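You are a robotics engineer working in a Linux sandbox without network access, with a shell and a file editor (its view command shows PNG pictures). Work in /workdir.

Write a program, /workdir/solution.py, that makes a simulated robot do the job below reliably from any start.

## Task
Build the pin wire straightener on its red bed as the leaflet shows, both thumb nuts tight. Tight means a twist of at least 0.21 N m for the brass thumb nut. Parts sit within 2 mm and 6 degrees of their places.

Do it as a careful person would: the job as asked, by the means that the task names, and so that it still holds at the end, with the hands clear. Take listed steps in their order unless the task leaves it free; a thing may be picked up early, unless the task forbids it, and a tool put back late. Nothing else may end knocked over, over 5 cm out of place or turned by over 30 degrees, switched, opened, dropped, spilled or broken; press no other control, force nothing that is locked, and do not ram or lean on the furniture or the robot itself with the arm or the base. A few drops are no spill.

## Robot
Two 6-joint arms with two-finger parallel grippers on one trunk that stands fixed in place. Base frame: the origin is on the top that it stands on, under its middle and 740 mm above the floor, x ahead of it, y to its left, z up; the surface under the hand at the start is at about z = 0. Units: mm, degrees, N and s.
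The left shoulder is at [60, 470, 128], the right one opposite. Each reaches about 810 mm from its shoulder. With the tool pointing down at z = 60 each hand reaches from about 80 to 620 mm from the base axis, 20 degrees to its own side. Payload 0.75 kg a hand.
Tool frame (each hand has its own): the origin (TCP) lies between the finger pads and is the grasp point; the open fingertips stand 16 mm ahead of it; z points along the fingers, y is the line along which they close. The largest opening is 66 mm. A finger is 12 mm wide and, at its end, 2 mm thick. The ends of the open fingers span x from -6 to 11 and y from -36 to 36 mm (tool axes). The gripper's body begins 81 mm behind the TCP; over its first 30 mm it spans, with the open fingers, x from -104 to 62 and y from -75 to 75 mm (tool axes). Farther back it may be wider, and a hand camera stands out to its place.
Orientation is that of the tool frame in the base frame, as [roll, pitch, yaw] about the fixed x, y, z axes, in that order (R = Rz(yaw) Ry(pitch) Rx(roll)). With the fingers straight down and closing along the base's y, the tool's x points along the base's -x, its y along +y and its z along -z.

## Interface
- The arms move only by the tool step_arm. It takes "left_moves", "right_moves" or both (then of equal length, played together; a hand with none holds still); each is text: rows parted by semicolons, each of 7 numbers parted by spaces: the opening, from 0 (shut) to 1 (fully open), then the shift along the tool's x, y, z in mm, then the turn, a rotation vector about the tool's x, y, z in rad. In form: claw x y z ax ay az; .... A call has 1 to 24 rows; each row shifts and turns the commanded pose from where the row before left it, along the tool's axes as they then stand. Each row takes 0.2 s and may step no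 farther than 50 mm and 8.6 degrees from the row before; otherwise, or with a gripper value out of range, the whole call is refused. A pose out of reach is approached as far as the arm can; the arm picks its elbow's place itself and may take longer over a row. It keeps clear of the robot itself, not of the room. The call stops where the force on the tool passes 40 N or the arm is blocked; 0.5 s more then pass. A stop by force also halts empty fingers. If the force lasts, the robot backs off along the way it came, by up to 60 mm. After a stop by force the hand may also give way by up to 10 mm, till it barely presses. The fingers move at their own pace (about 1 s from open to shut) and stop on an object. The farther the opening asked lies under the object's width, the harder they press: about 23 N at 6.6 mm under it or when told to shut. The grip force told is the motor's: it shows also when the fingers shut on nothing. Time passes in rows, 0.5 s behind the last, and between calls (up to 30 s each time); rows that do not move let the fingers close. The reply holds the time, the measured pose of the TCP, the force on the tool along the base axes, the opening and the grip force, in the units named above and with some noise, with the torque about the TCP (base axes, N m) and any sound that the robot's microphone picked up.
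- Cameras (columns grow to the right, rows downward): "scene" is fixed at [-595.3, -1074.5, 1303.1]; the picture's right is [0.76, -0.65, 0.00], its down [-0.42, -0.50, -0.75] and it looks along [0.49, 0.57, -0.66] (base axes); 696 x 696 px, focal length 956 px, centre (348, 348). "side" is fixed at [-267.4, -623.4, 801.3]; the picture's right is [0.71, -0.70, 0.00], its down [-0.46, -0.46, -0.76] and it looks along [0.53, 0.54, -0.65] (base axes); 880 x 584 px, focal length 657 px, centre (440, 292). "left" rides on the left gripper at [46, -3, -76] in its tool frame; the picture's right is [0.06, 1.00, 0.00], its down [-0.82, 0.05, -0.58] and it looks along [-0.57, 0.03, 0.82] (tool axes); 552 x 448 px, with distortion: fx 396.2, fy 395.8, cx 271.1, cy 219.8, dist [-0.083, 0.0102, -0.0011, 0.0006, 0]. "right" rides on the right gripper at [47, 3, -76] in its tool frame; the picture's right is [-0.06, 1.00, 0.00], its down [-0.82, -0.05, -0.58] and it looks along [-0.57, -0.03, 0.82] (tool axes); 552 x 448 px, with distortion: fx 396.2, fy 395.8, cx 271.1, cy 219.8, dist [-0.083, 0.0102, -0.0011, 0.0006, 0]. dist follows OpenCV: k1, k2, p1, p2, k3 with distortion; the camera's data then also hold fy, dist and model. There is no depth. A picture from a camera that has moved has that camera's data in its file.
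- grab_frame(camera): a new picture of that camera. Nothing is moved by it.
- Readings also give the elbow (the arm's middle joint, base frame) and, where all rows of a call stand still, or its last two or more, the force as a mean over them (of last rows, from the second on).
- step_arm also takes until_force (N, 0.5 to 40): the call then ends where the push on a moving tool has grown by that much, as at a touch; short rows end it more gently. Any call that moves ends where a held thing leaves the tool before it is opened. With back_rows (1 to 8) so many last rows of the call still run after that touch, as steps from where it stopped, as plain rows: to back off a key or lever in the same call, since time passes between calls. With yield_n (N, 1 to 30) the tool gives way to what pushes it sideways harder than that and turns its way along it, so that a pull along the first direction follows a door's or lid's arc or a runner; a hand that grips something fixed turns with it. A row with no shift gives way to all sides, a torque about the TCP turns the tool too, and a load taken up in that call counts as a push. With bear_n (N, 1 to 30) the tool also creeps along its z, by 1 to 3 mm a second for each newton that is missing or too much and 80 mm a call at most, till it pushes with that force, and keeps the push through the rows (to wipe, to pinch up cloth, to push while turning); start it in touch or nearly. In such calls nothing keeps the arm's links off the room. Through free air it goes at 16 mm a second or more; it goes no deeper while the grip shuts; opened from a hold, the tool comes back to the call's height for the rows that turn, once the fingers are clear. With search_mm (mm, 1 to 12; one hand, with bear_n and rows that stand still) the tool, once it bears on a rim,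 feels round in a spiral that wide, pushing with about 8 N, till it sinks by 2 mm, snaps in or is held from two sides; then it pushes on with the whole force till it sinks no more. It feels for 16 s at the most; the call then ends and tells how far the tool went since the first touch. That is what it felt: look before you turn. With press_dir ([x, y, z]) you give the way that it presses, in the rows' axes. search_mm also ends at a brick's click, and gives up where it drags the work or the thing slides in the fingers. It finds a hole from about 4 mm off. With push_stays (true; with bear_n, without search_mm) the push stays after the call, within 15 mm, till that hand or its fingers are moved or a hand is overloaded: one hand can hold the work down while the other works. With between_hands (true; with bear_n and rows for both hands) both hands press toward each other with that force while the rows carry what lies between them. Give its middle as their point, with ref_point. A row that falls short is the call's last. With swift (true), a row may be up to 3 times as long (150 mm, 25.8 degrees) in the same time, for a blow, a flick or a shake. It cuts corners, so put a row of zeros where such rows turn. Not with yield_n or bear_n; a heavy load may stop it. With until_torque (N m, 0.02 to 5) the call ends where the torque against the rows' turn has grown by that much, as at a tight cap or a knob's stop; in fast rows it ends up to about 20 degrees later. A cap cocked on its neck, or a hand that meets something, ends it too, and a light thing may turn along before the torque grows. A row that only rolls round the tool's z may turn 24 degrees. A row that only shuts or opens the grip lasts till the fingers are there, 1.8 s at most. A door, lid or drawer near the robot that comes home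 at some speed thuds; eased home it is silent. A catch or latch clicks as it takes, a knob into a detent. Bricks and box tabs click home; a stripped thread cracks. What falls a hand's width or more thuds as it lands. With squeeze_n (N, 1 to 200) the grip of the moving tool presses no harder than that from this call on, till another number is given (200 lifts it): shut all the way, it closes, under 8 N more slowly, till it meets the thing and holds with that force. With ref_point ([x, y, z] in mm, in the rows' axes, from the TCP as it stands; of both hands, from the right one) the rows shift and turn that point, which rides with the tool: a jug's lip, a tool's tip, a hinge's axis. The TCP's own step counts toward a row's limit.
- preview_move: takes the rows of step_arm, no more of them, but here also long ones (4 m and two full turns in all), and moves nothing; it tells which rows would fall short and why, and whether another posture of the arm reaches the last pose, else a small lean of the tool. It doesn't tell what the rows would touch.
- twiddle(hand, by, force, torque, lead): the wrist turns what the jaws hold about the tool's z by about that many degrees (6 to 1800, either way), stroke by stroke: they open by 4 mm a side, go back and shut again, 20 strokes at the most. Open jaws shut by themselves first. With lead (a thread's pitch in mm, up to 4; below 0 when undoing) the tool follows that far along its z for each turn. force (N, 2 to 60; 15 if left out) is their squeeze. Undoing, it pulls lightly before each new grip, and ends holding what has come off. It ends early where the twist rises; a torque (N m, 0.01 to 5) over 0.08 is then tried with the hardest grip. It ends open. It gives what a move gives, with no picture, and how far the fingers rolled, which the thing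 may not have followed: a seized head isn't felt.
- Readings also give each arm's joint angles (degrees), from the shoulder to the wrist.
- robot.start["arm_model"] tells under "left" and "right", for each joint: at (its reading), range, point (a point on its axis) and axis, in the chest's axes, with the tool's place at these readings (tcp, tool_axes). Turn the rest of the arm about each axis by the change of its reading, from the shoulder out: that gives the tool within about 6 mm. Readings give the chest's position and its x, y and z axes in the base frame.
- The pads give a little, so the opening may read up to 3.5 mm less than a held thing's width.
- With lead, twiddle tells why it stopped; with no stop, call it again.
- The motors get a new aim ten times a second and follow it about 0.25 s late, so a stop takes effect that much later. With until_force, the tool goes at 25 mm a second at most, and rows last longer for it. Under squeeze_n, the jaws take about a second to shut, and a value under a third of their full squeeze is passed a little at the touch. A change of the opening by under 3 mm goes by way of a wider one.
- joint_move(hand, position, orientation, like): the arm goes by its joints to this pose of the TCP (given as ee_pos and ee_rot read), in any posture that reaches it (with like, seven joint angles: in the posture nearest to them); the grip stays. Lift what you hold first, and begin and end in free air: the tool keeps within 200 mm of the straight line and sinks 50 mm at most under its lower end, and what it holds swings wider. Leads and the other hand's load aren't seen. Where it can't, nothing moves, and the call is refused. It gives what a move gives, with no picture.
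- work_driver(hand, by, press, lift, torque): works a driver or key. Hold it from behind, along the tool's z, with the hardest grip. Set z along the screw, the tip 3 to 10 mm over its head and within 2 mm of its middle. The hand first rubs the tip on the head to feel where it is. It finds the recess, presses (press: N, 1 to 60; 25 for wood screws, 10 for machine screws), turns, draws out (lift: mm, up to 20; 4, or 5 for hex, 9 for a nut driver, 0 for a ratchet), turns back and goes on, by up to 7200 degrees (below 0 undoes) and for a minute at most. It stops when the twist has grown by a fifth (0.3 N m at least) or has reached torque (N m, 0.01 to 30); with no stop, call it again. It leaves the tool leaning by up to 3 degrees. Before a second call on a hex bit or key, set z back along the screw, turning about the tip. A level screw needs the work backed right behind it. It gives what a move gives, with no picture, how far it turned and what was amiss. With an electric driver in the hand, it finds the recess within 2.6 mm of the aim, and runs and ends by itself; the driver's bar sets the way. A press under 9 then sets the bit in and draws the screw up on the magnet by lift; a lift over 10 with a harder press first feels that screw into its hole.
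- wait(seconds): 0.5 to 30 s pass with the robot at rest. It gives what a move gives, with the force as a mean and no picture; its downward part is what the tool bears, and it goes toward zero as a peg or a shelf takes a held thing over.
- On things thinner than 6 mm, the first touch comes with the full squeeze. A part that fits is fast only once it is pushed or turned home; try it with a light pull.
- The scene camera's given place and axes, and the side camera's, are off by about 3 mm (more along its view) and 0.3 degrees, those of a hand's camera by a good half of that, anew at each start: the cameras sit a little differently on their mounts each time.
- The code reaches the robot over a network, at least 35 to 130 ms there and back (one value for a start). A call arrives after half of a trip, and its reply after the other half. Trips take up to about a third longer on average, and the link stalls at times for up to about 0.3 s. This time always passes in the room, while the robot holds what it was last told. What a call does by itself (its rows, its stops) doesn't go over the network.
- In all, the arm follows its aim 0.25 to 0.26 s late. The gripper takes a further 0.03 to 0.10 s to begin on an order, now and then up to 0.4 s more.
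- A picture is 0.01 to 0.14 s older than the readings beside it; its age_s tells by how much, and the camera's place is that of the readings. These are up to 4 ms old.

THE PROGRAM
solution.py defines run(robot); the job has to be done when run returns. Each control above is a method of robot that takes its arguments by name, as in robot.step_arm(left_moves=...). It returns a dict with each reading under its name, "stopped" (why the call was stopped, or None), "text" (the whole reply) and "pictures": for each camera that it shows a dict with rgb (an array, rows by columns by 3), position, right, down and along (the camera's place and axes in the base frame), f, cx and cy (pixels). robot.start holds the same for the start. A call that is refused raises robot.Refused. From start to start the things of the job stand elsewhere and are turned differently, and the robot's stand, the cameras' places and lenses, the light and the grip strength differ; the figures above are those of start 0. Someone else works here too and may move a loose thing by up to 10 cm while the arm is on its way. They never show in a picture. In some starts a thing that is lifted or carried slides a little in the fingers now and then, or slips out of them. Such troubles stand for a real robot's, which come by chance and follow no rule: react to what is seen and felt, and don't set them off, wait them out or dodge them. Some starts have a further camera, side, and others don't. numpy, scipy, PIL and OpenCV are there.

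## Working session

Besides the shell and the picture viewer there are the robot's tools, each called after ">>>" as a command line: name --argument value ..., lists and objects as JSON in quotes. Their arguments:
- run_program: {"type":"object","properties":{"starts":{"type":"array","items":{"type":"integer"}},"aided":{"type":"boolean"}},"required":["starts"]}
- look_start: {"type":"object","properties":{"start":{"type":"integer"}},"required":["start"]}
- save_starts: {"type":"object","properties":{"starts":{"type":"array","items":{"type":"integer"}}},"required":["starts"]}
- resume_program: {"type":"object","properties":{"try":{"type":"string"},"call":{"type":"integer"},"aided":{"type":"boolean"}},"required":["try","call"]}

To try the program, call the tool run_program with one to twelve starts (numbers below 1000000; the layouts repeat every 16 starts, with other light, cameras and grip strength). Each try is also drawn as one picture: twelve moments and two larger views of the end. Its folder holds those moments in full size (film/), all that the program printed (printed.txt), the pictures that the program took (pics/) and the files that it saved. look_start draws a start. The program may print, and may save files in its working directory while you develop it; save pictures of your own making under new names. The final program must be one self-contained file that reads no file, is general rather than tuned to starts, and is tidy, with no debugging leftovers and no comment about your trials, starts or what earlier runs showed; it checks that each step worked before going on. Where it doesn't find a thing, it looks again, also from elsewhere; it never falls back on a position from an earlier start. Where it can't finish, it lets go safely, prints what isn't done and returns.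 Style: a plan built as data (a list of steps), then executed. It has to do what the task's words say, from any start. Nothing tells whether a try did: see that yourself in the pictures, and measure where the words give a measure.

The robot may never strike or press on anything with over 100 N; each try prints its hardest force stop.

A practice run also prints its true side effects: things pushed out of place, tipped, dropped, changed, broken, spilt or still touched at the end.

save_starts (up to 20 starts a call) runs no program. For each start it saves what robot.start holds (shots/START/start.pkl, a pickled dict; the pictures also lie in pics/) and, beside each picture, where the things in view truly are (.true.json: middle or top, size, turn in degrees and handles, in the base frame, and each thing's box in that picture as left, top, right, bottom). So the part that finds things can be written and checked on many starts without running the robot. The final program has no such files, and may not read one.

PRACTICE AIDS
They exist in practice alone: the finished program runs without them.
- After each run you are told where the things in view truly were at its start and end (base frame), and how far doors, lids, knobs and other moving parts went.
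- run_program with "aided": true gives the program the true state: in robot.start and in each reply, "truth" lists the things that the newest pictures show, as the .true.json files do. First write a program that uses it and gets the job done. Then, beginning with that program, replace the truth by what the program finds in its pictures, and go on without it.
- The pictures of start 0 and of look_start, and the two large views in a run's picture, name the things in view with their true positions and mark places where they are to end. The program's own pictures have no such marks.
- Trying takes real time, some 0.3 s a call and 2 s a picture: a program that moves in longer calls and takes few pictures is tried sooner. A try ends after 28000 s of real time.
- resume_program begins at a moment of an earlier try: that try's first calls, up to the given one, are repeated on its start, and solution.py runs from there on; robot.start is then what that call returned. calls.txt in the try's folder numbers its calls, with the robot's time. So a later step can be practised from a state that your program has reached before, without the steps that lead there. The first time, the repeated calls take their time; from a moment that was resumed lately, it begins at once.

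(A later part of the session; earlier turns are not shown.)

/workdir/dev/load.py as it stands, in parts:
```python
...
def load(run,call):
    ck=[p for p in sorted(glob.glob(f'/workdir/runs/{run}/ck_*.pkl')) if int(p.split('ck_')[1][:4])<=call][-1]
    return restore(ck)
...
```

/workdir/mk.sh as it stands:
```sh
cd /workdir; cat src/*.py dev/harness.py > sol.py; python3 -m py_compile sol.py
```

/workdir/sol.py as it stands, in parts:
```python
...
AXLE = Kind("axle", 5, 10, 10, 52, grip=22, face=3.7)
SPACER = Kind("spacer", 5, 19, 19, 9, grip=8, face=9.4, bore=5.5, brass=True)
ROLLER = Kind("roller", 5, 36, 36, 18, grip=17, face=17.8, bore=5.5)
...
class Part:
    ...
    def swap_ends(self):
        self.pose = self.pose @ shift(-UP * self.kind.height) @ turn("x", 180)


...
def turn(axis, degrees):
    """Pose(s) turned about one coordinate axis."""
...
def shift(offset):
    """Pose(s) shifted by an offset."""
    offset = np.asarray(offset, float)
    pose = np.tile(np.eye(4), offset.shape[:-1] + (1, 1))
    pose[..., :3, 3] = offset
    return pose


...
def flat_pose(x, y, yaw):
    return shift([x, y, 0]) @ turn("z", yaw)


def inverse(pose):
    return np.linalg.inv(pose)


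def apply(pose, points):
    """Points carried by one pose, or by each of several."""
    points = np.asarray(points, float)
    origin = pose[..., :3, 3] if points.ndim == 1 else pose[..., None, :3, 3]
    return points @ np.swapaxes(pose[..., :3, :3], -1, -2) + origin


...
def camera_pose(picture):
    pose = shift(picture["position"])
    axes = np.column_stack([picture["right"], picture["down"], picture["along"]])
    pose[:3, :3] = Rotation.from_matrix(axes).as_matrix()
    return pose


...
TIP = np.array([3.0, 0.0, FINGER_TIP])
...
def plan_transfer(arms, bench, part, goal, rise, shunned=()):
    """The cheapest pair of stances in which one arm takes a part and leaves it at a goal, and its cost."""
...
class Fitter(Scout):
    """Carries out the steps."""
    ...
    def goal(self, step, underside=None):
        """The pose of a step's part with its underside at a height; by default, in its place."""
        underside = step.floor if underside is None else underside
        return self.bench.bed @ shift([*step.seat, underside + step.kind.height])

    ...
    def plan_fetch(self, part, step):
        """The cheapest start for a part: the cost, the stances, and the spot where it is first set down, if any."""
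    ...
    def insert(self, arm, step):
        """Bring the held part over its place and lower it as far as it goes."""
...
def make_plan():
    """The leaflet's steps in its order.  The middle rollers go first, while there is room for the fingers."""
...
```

View /workdir/v/b.png

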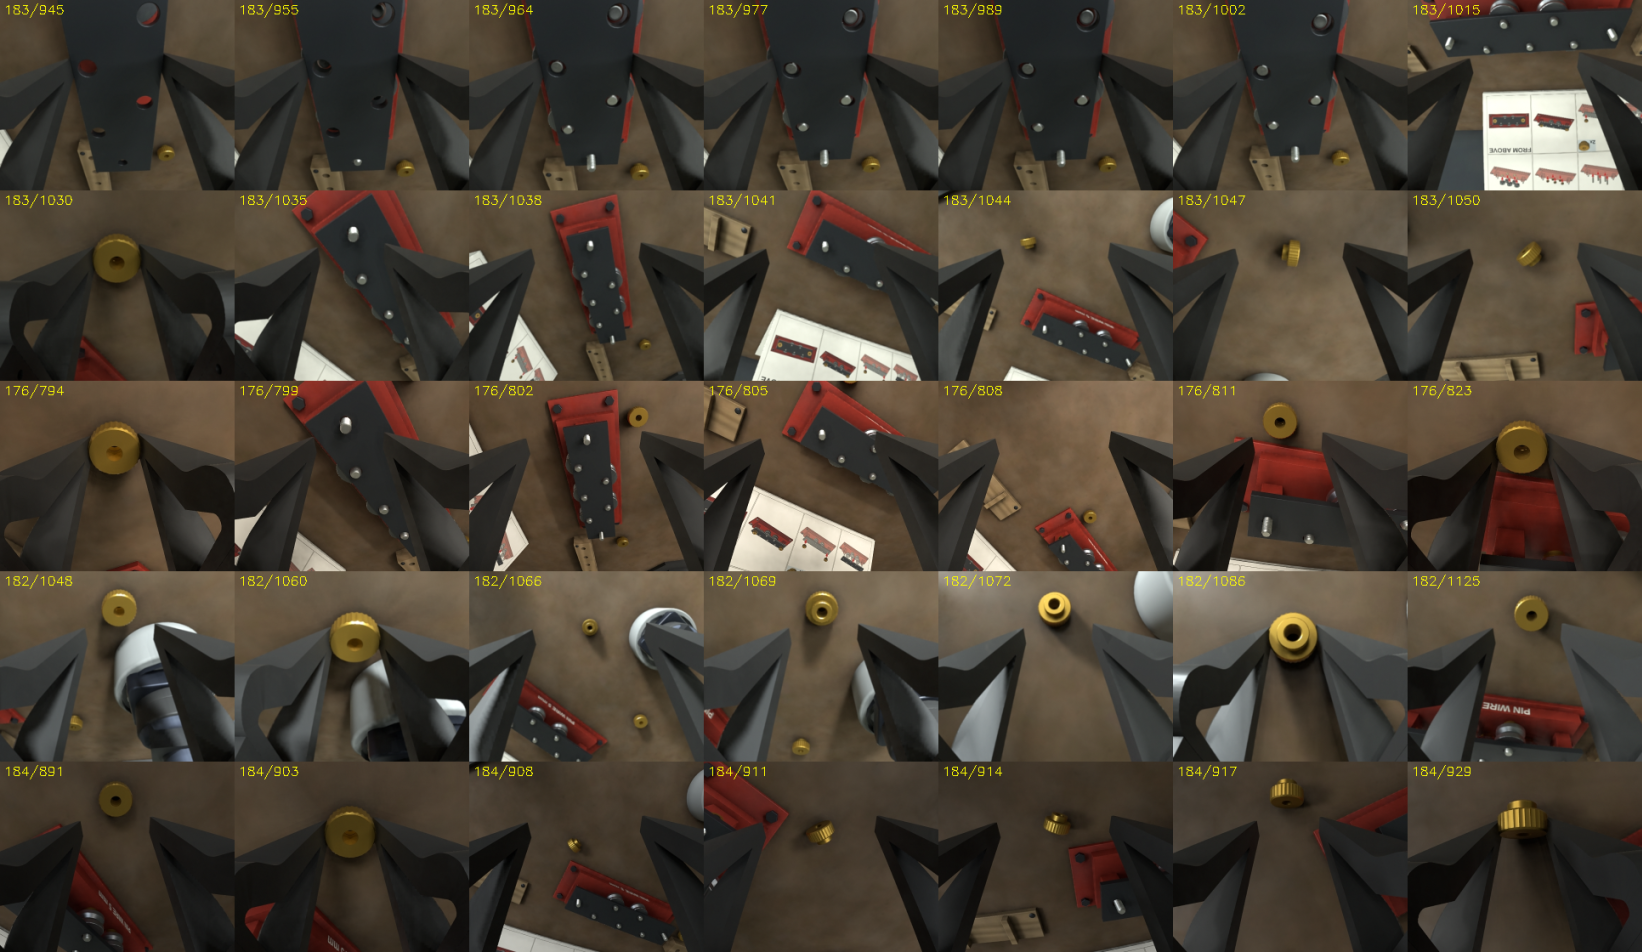

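View /workdir/v/a.png

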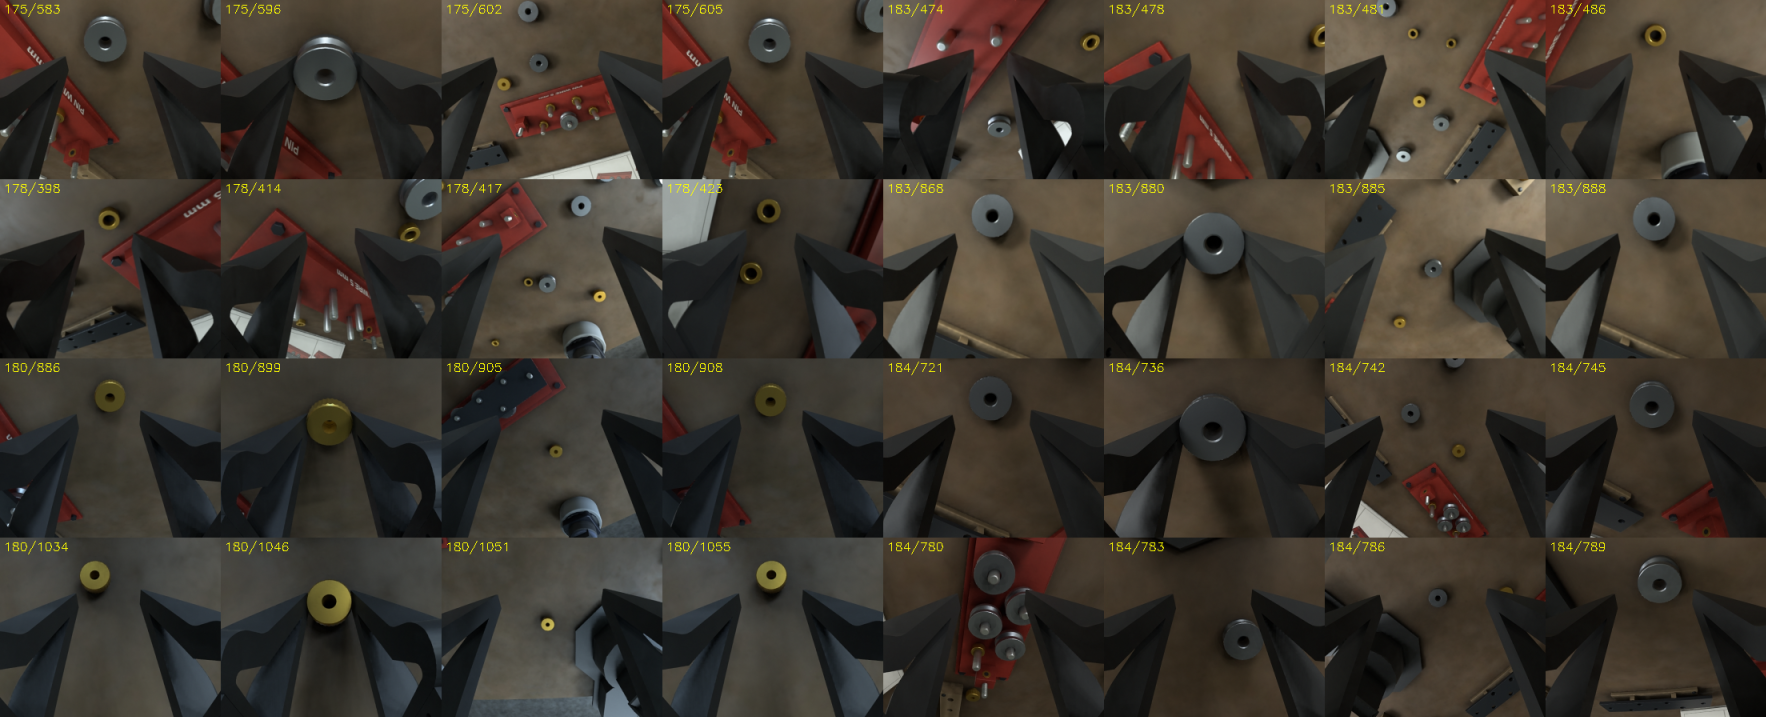

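```bash
cd /workdir
./mk.sh; sed -n '164,212p;941,1012p' runs/045_start183/calls.txt | awk '{d=$2-p; p=$2; printf "%s:%.1f ", $1, d}'; echo; cat > /tmp/p183.py <<'E'
import pickle,sys,json,numpy as np
sys.path.insert(0,'/workdir')
import sol
from sol import *
np.set_printoptions(precision=1,suppress=True,linewidth=150)
st=pickle.load(open('shots/7/start.pkl','rb'))
class R: start=st
f=Fitter(R()); b=f.bench
b.bed=flat_pose(280,-40,0); b.leaflet=flat_pose(470,60,0); b.rack=flat_pose(330,240,0); b.stand=flat_pose(350,-330,0)
b.parts=[Part(SPACER,shift([398,63,9])),Part(ROLLER,shift([412,-36,18])),Part(ROLLER,shift([389,-108,18]))]+[Part(AXLE,shift([330,y,60])) for y in(198,240,282,324)]
step=make_plan()[0]
for x in (353,355,357):
    p=Part(AXLE,shift([x-26,35,5])@turn('y',-90)); b.parts.append(p)
    for k in range(2):
        s,c=plan_transfer(f.arms,b,p,f.goal(step),step.rise); r=f.plan_fetch(p,step)
        print(x,p.place,'direct',round(c),s and (s[0].arm.hand,round(s[0].cost),round(s[1].cost),int(np.degrees(np.arctan2(-s[0].held[0,2],-s[0].held[2,2])))),'chosen',round(r[0]),r[2] is None) if np.isfinite(c) else print(x,'no direct',round(r[0]))
        p.swap_ends()
    b.parts.pop()
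for n in ('166_right','177_right','199_left','209_left'):
    j=json.load(open(f'runs/045_start183/pics/{n}.json')); a=f.arms['right' in n]
    T=camera_pose(j)@inverse(a.mount); print(n,apply(T,TIP),T[:3,2]*100)
E
python3 /tmp/p183.py
```

```text
164:234.7 165:0.9 166:0.2 167:6.5 168:3.6 169:3.6 170:0.8 171:0.1 172:1.5 173:0.8 174:0.9 175:0.8 176:0.8 177:1.6 178:1.5 179:0.8 180:0.1 181:3.3 182:3.2 183:0.8 184:0.1 185:2.7 186:0.8 187:0.1 188:2.6 189:0.8 190:0.1 191:4.8 192:0.8 193:0.1 194:5.4 195:0.9 196:0.1 197:9.5 198:0.8 199:0.2 200:1.6 201:0.8 202:0.9 203:0.8 204:0.8 205:0.8 206:0.8 207:1.2 208:1.1 209:0.8 210:0.1 211:2.0 212:4.1 941:774.0 942:0.8 943:0.8 944:0.8 945:1.0 946:0.1 947:1.2 948:0.8 949:0.8 950:0.8 951:0.9 952:0.8 953:0.8 954:0.8 955:1.0 956:2.3 957:4.0 958:0.8 959:0.1 960:3.5 961:0.8 962:0.1 963:1.7 964:0.8 965:0.9 966:0.8 967:0.8 968:0.8 969:0.8 970:1.2 971:1.0 972:0.9 973:0.1 974:2.0 975:2.3 976:1.4 977:0.8 978:0.1 979:1.9 980:0.8 981:0.1 982:2.7 983:0.8 984:0.1 985:2.3 986:0.9 987:0.1 988:4.8 989:0.8 990:0.1 991:5.5 992:0.8 993:0.1 994:5.9 995:4.3 996:0.8 997:0.1 998:1.4 999:0.9 1000:0.8 1001:0.8 1002:0.8 1003:0.9 1004:0.9 1005:1.2 1006:1.1 1007:0.8 1008:0.1 1009:2.0 1010:4.3 1011:4.2 1012:0.8 
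353 [327.  35.   5.] direct 51 ('right', 33, 7, 54) chosen 51 True
353 no direct 69
355 [329.  35.   5.] direct 38 ('right', 21, 7, 54) chosen 38 True
355 no direct 69
357 [331.  35.   5.] direct 38 ('right', 20, 7, 54) chosen 38 True
357 no direct 69
166_right [331.2  13.6  51.3] [ 58.4  -8.2 -80.8]
177_right [318.3  14.6  43. ] [ 56.9  -9.1 -81.8]
199_left [330.7  42.2  49. ] [ 56.2   4.4 -82.6]
209_left [314.   28.2  50.4] [ 55.8  -0.  -83. ]
```

```bash
cd /workdir && cmp solution.py old/clean_045.py && echo same && wc -l solution.py && python3 -c "import ast;ast.parse(open('solution.py').read());print('ok')" && grep -nE "open\(|pickle|truth|np\.load|imread|imwrite|\.save\(" solution.py; grep -n "print(" solution.py
```

```text
same
2239 solution.py
ok
2235:        print(f"Stopped because {trouble}. Not done: {'; '.join(map(str, steps))}.")
2239:        print(f"The hands are not clear of the work, because {trouble}.")
```

```bash
cd /workdir; ls
```

```text
030 (=029 test): 11/12; 157 plate left high yet confirmed. solution.py restored to clean_028
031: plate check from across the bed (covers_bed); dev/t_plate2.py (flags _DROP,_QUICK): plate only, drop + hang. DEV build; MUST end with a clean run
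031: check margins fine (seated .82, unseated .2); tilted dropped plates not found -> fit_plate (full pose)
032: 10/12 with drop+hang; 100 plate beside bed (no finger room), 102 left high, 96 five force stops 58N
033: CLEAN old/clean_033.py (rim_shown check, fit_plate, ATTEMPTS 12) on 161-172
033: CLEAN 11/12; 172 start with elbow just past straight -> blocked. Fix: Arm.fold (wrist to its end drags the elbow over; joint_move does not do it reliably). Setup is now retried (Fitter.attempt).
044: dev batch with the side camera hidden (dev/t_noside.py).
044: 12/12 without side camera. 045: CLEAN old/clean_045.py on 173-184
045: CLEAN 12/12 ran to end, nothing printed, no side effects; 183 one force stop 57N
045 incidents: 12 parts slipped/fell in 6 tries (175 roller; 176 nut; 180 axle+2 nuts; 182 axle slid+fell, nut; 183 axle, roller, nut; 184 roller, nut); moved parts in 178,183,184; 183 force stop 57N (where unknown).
__pycache__
axle_cases.pkl
build.sh
cal1.py
cal2.py
cal3.py
cal4.py
cal5.py
cal6.py
cal7.py
cal8.py
clean.py
dev
ed.py
fr1.py
fr2.py
fr3.py
kin0.py
lm.pkl
mk.sh
mont.py
obs_003_start0.pkl
obs_003_start4.pkl
obs_003_start9.pkl
old
pics
runs
shots
sol.py
solution.py
src
start0
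top.py
v
```

```bash
cd /workdir && grep -niE "trial|earlier run|debug|todo|layout|batch|aided|start [0-9]" solution.py; python3 -m pyflakes solution.py 2>&1 | head; sed -n 1,60p solution.py; sed -n 2170,2239p solution.py
```

```text
python3.13: No module named pyflakes
"""Build the pin wire straightener on its red bed.

The arms' readings are some millimetres and degrees off, so each arm is first calibrated
with its hand camera against the five holes of the bare bed.  Every part is then looked at
just before it is taken, measured again in the fingers, steered over its place by feedback
on the readings, and looked at once more when it has been let go.

Units are mm and degrees.  Poses are 4 x 4 matrices in the base frame.
"""
import itertools
from dataclasses import dataclass, replace

import cv2
import numpy as np
from scipy.optimize import least_squares
from scipy.spatial.transform import Rotation

# ---------------------------------------------------------------------------------------
# The kit.  Places are given in the bed's frame, whose origin is on the table under its middle.
# ---------------------------------------------------------------------------------------

HOLES = np.array([(17.5, -56), (-17.5, -28), (17.5, 0), (-17.5, 28), (17.5, 56)])
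STUDS = np.array([(0.0, -98), (0.0, 98)])
HOLE_RADIUS, HOLE_FLOOR, BED_TOP = 5.1, 6.0, 20.0
POST_TOP, THREAD_START, STUD_TOP = 48.0, 61.5, 68.0
PITCH, HEAD_HEIGHT = 1.25, 10.0  # of the thumb nuts
PLATE_HOLES, PLATE_BORES = np.vstack([HOLES, STUDS]), [5.6] * 5 + [4.6] * 2
RACK_SLOTS = np.array([(0.0, y) for y in (-84, -42, 0, 42, 84)])
RACK_FLOOR, RACK_TOP, STAND_TOP = 8.0, 26.0, 18.0
LEAFLET_WIDTH, LEAFLET_HEIGHT, LEAFLET_SETBACK, LEAFLET_DEPTH = 420.0, 273.0, 130.0, 195.0
# The share of the table that belongs to this kit: beyond it are walls and another kit.
WORK_DEPTH, WORK_LEFT, WORK_RIGHT = 400.0, 610.0, -520.0


@dataclass(frozen=True)
class Kind:
    """A kind of part.  A part's frame has its origin in the middle of its top face."""
    name: str
    count: int
    width: float
    length: float
    height: float
    grip: float  # how far under the top face the fingertips hold it
    face: float = 0.0  # radius of the top face of a round part
    bore: float = 0.0
    brass: bool = False

    @property
    def barrel(self):
        """The length of a round part's thickest stretch, from its top face on."""
        return HEAD_HEIGHT if self is NUT else self.height

    @property
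    def hue(self):
        """Weights of the logarithms of red, green and blue that tell the part from the table."""
        return np.array([0, 1, -1] if self.brass else [-1, 0, 1])


AXLE = Kind("axle", 5, 10, 10, 52, grip=22, face=3.7)
SPACER = Kind("spacer", 5, 19, 19, 9, grip=8, face=9.4, bore=5.5, brass=True)
            arm.rest(2)
            if abs(arm.width - NUT.width + 1) > 3.5:
                arm.set_opening(NUT_OPENING)
                raise Trouble("the fingers did not close on the thumb nut")
            if underside > step.entry - 1:
                # A light push starts the thread.
                self.sink(arm, tool_at, point, tips - 4, 1.5, arm.push + 3)
            # A fast stroke rebounds from its stop, so a nut that is already tight enough only gets a last slow turn.
            start, last_turn = arm.q[5], twist > TIGHT_ENOUGH
            stopped = last_turn or strayed or arm.roll(WRIST_SWING - start, 20, until_torque=0.15)["stopped"]
            underside = max(step.floor, underside - PITCH * (arm.q[5] - start) / 360)
            twist = self.twist_home(arm, stud) if stopped and underside < step.floor + 2 else 0.0
            strayed = self.has_strayed(arm, stud)
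            arm.set_opening(NUT_OPENING)
            if strayed:
                arm.lift(NUT.height + 5)
            view = arm.look()
            underside = self.nut_height(view, step, underside)
            if (last_turn or twist > TIGHT) and underside < step.floor + 1.5:
                self.bench.built(NUT)[-1].pose = self.goal(step)
                arm.lift(LIFT)
                return
            arm.roll(-WRIST_SWING - arm.q[5], 22)
        raise Trouble("the thumb nut does not come tight")

    # Trying again

    def attempt(self, action, *arguments, tries=3):
        """Carry out an action that begins with empty hands; after a mishap, clear them and try again."""
        for _ in range(tries):
            try:
                self.clear_hands()
                return action(*arguments)
            except MISHAPS as trouble:
                mishap = trouble
        raise mishap

    def do(self, step):
        self.shunned, self.trail = [], []
        self.attempt(getattr(self, step.verb), step, tries=ATTEMPTS)


def make_plan():
    """The leaflet's steps in its order.  The middle rollers go first, while there is room for the fingers."""
    axle_top = HOLE_FLOOR + AXLE.height
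    plan = [Step("put", AXLE, tuple(hole), BED_TOP, HOLE_FLOOR) for hole in HOLES]
    plan += [Step("put", SPACER, tuple(hole), axle_top, BED_TOP) for hole in HOLES]
    plan += [Step("put", ROLLER, tuple(hole), axle_top, BED_TOP + SPACER.height) for hole in HOLES[[2, 1, 3, 0, 4]]]
    plan += [Step("put", PLATE, (0, 0), STUD_TOP, POST_TOP)]
    for stud in STUDS:
        plan += [Step("put", NUT, tuple(stud), STUD_TOP, THREAD_START),
                 Step("tighten", NUT, tuple(stud), THREAD_START, POST_TOP + PLATE.height)]
    return plan


def run(robot):
    """Find the kit, work through the plan, and leave the hands clear."""
    fitter, steps = Fitter(robot), make_plan()
    try:
        fitter.attempt(fitter.find_bed)
        fitter.attempt(fitter.survey)
        while steps:
            fitter.do(steps[0])
            steps.pop(0)
    except MISHAPS as trouble:
        print(f"Stopped because {trouble}. Not done: {'; '.join(map(str, steps))}.")
    try:
        fitter.attempt(fitter.park)
    except MISHAPS as trouble:
        print(f"The hands are not clear of the work, because {trouble}.")
```

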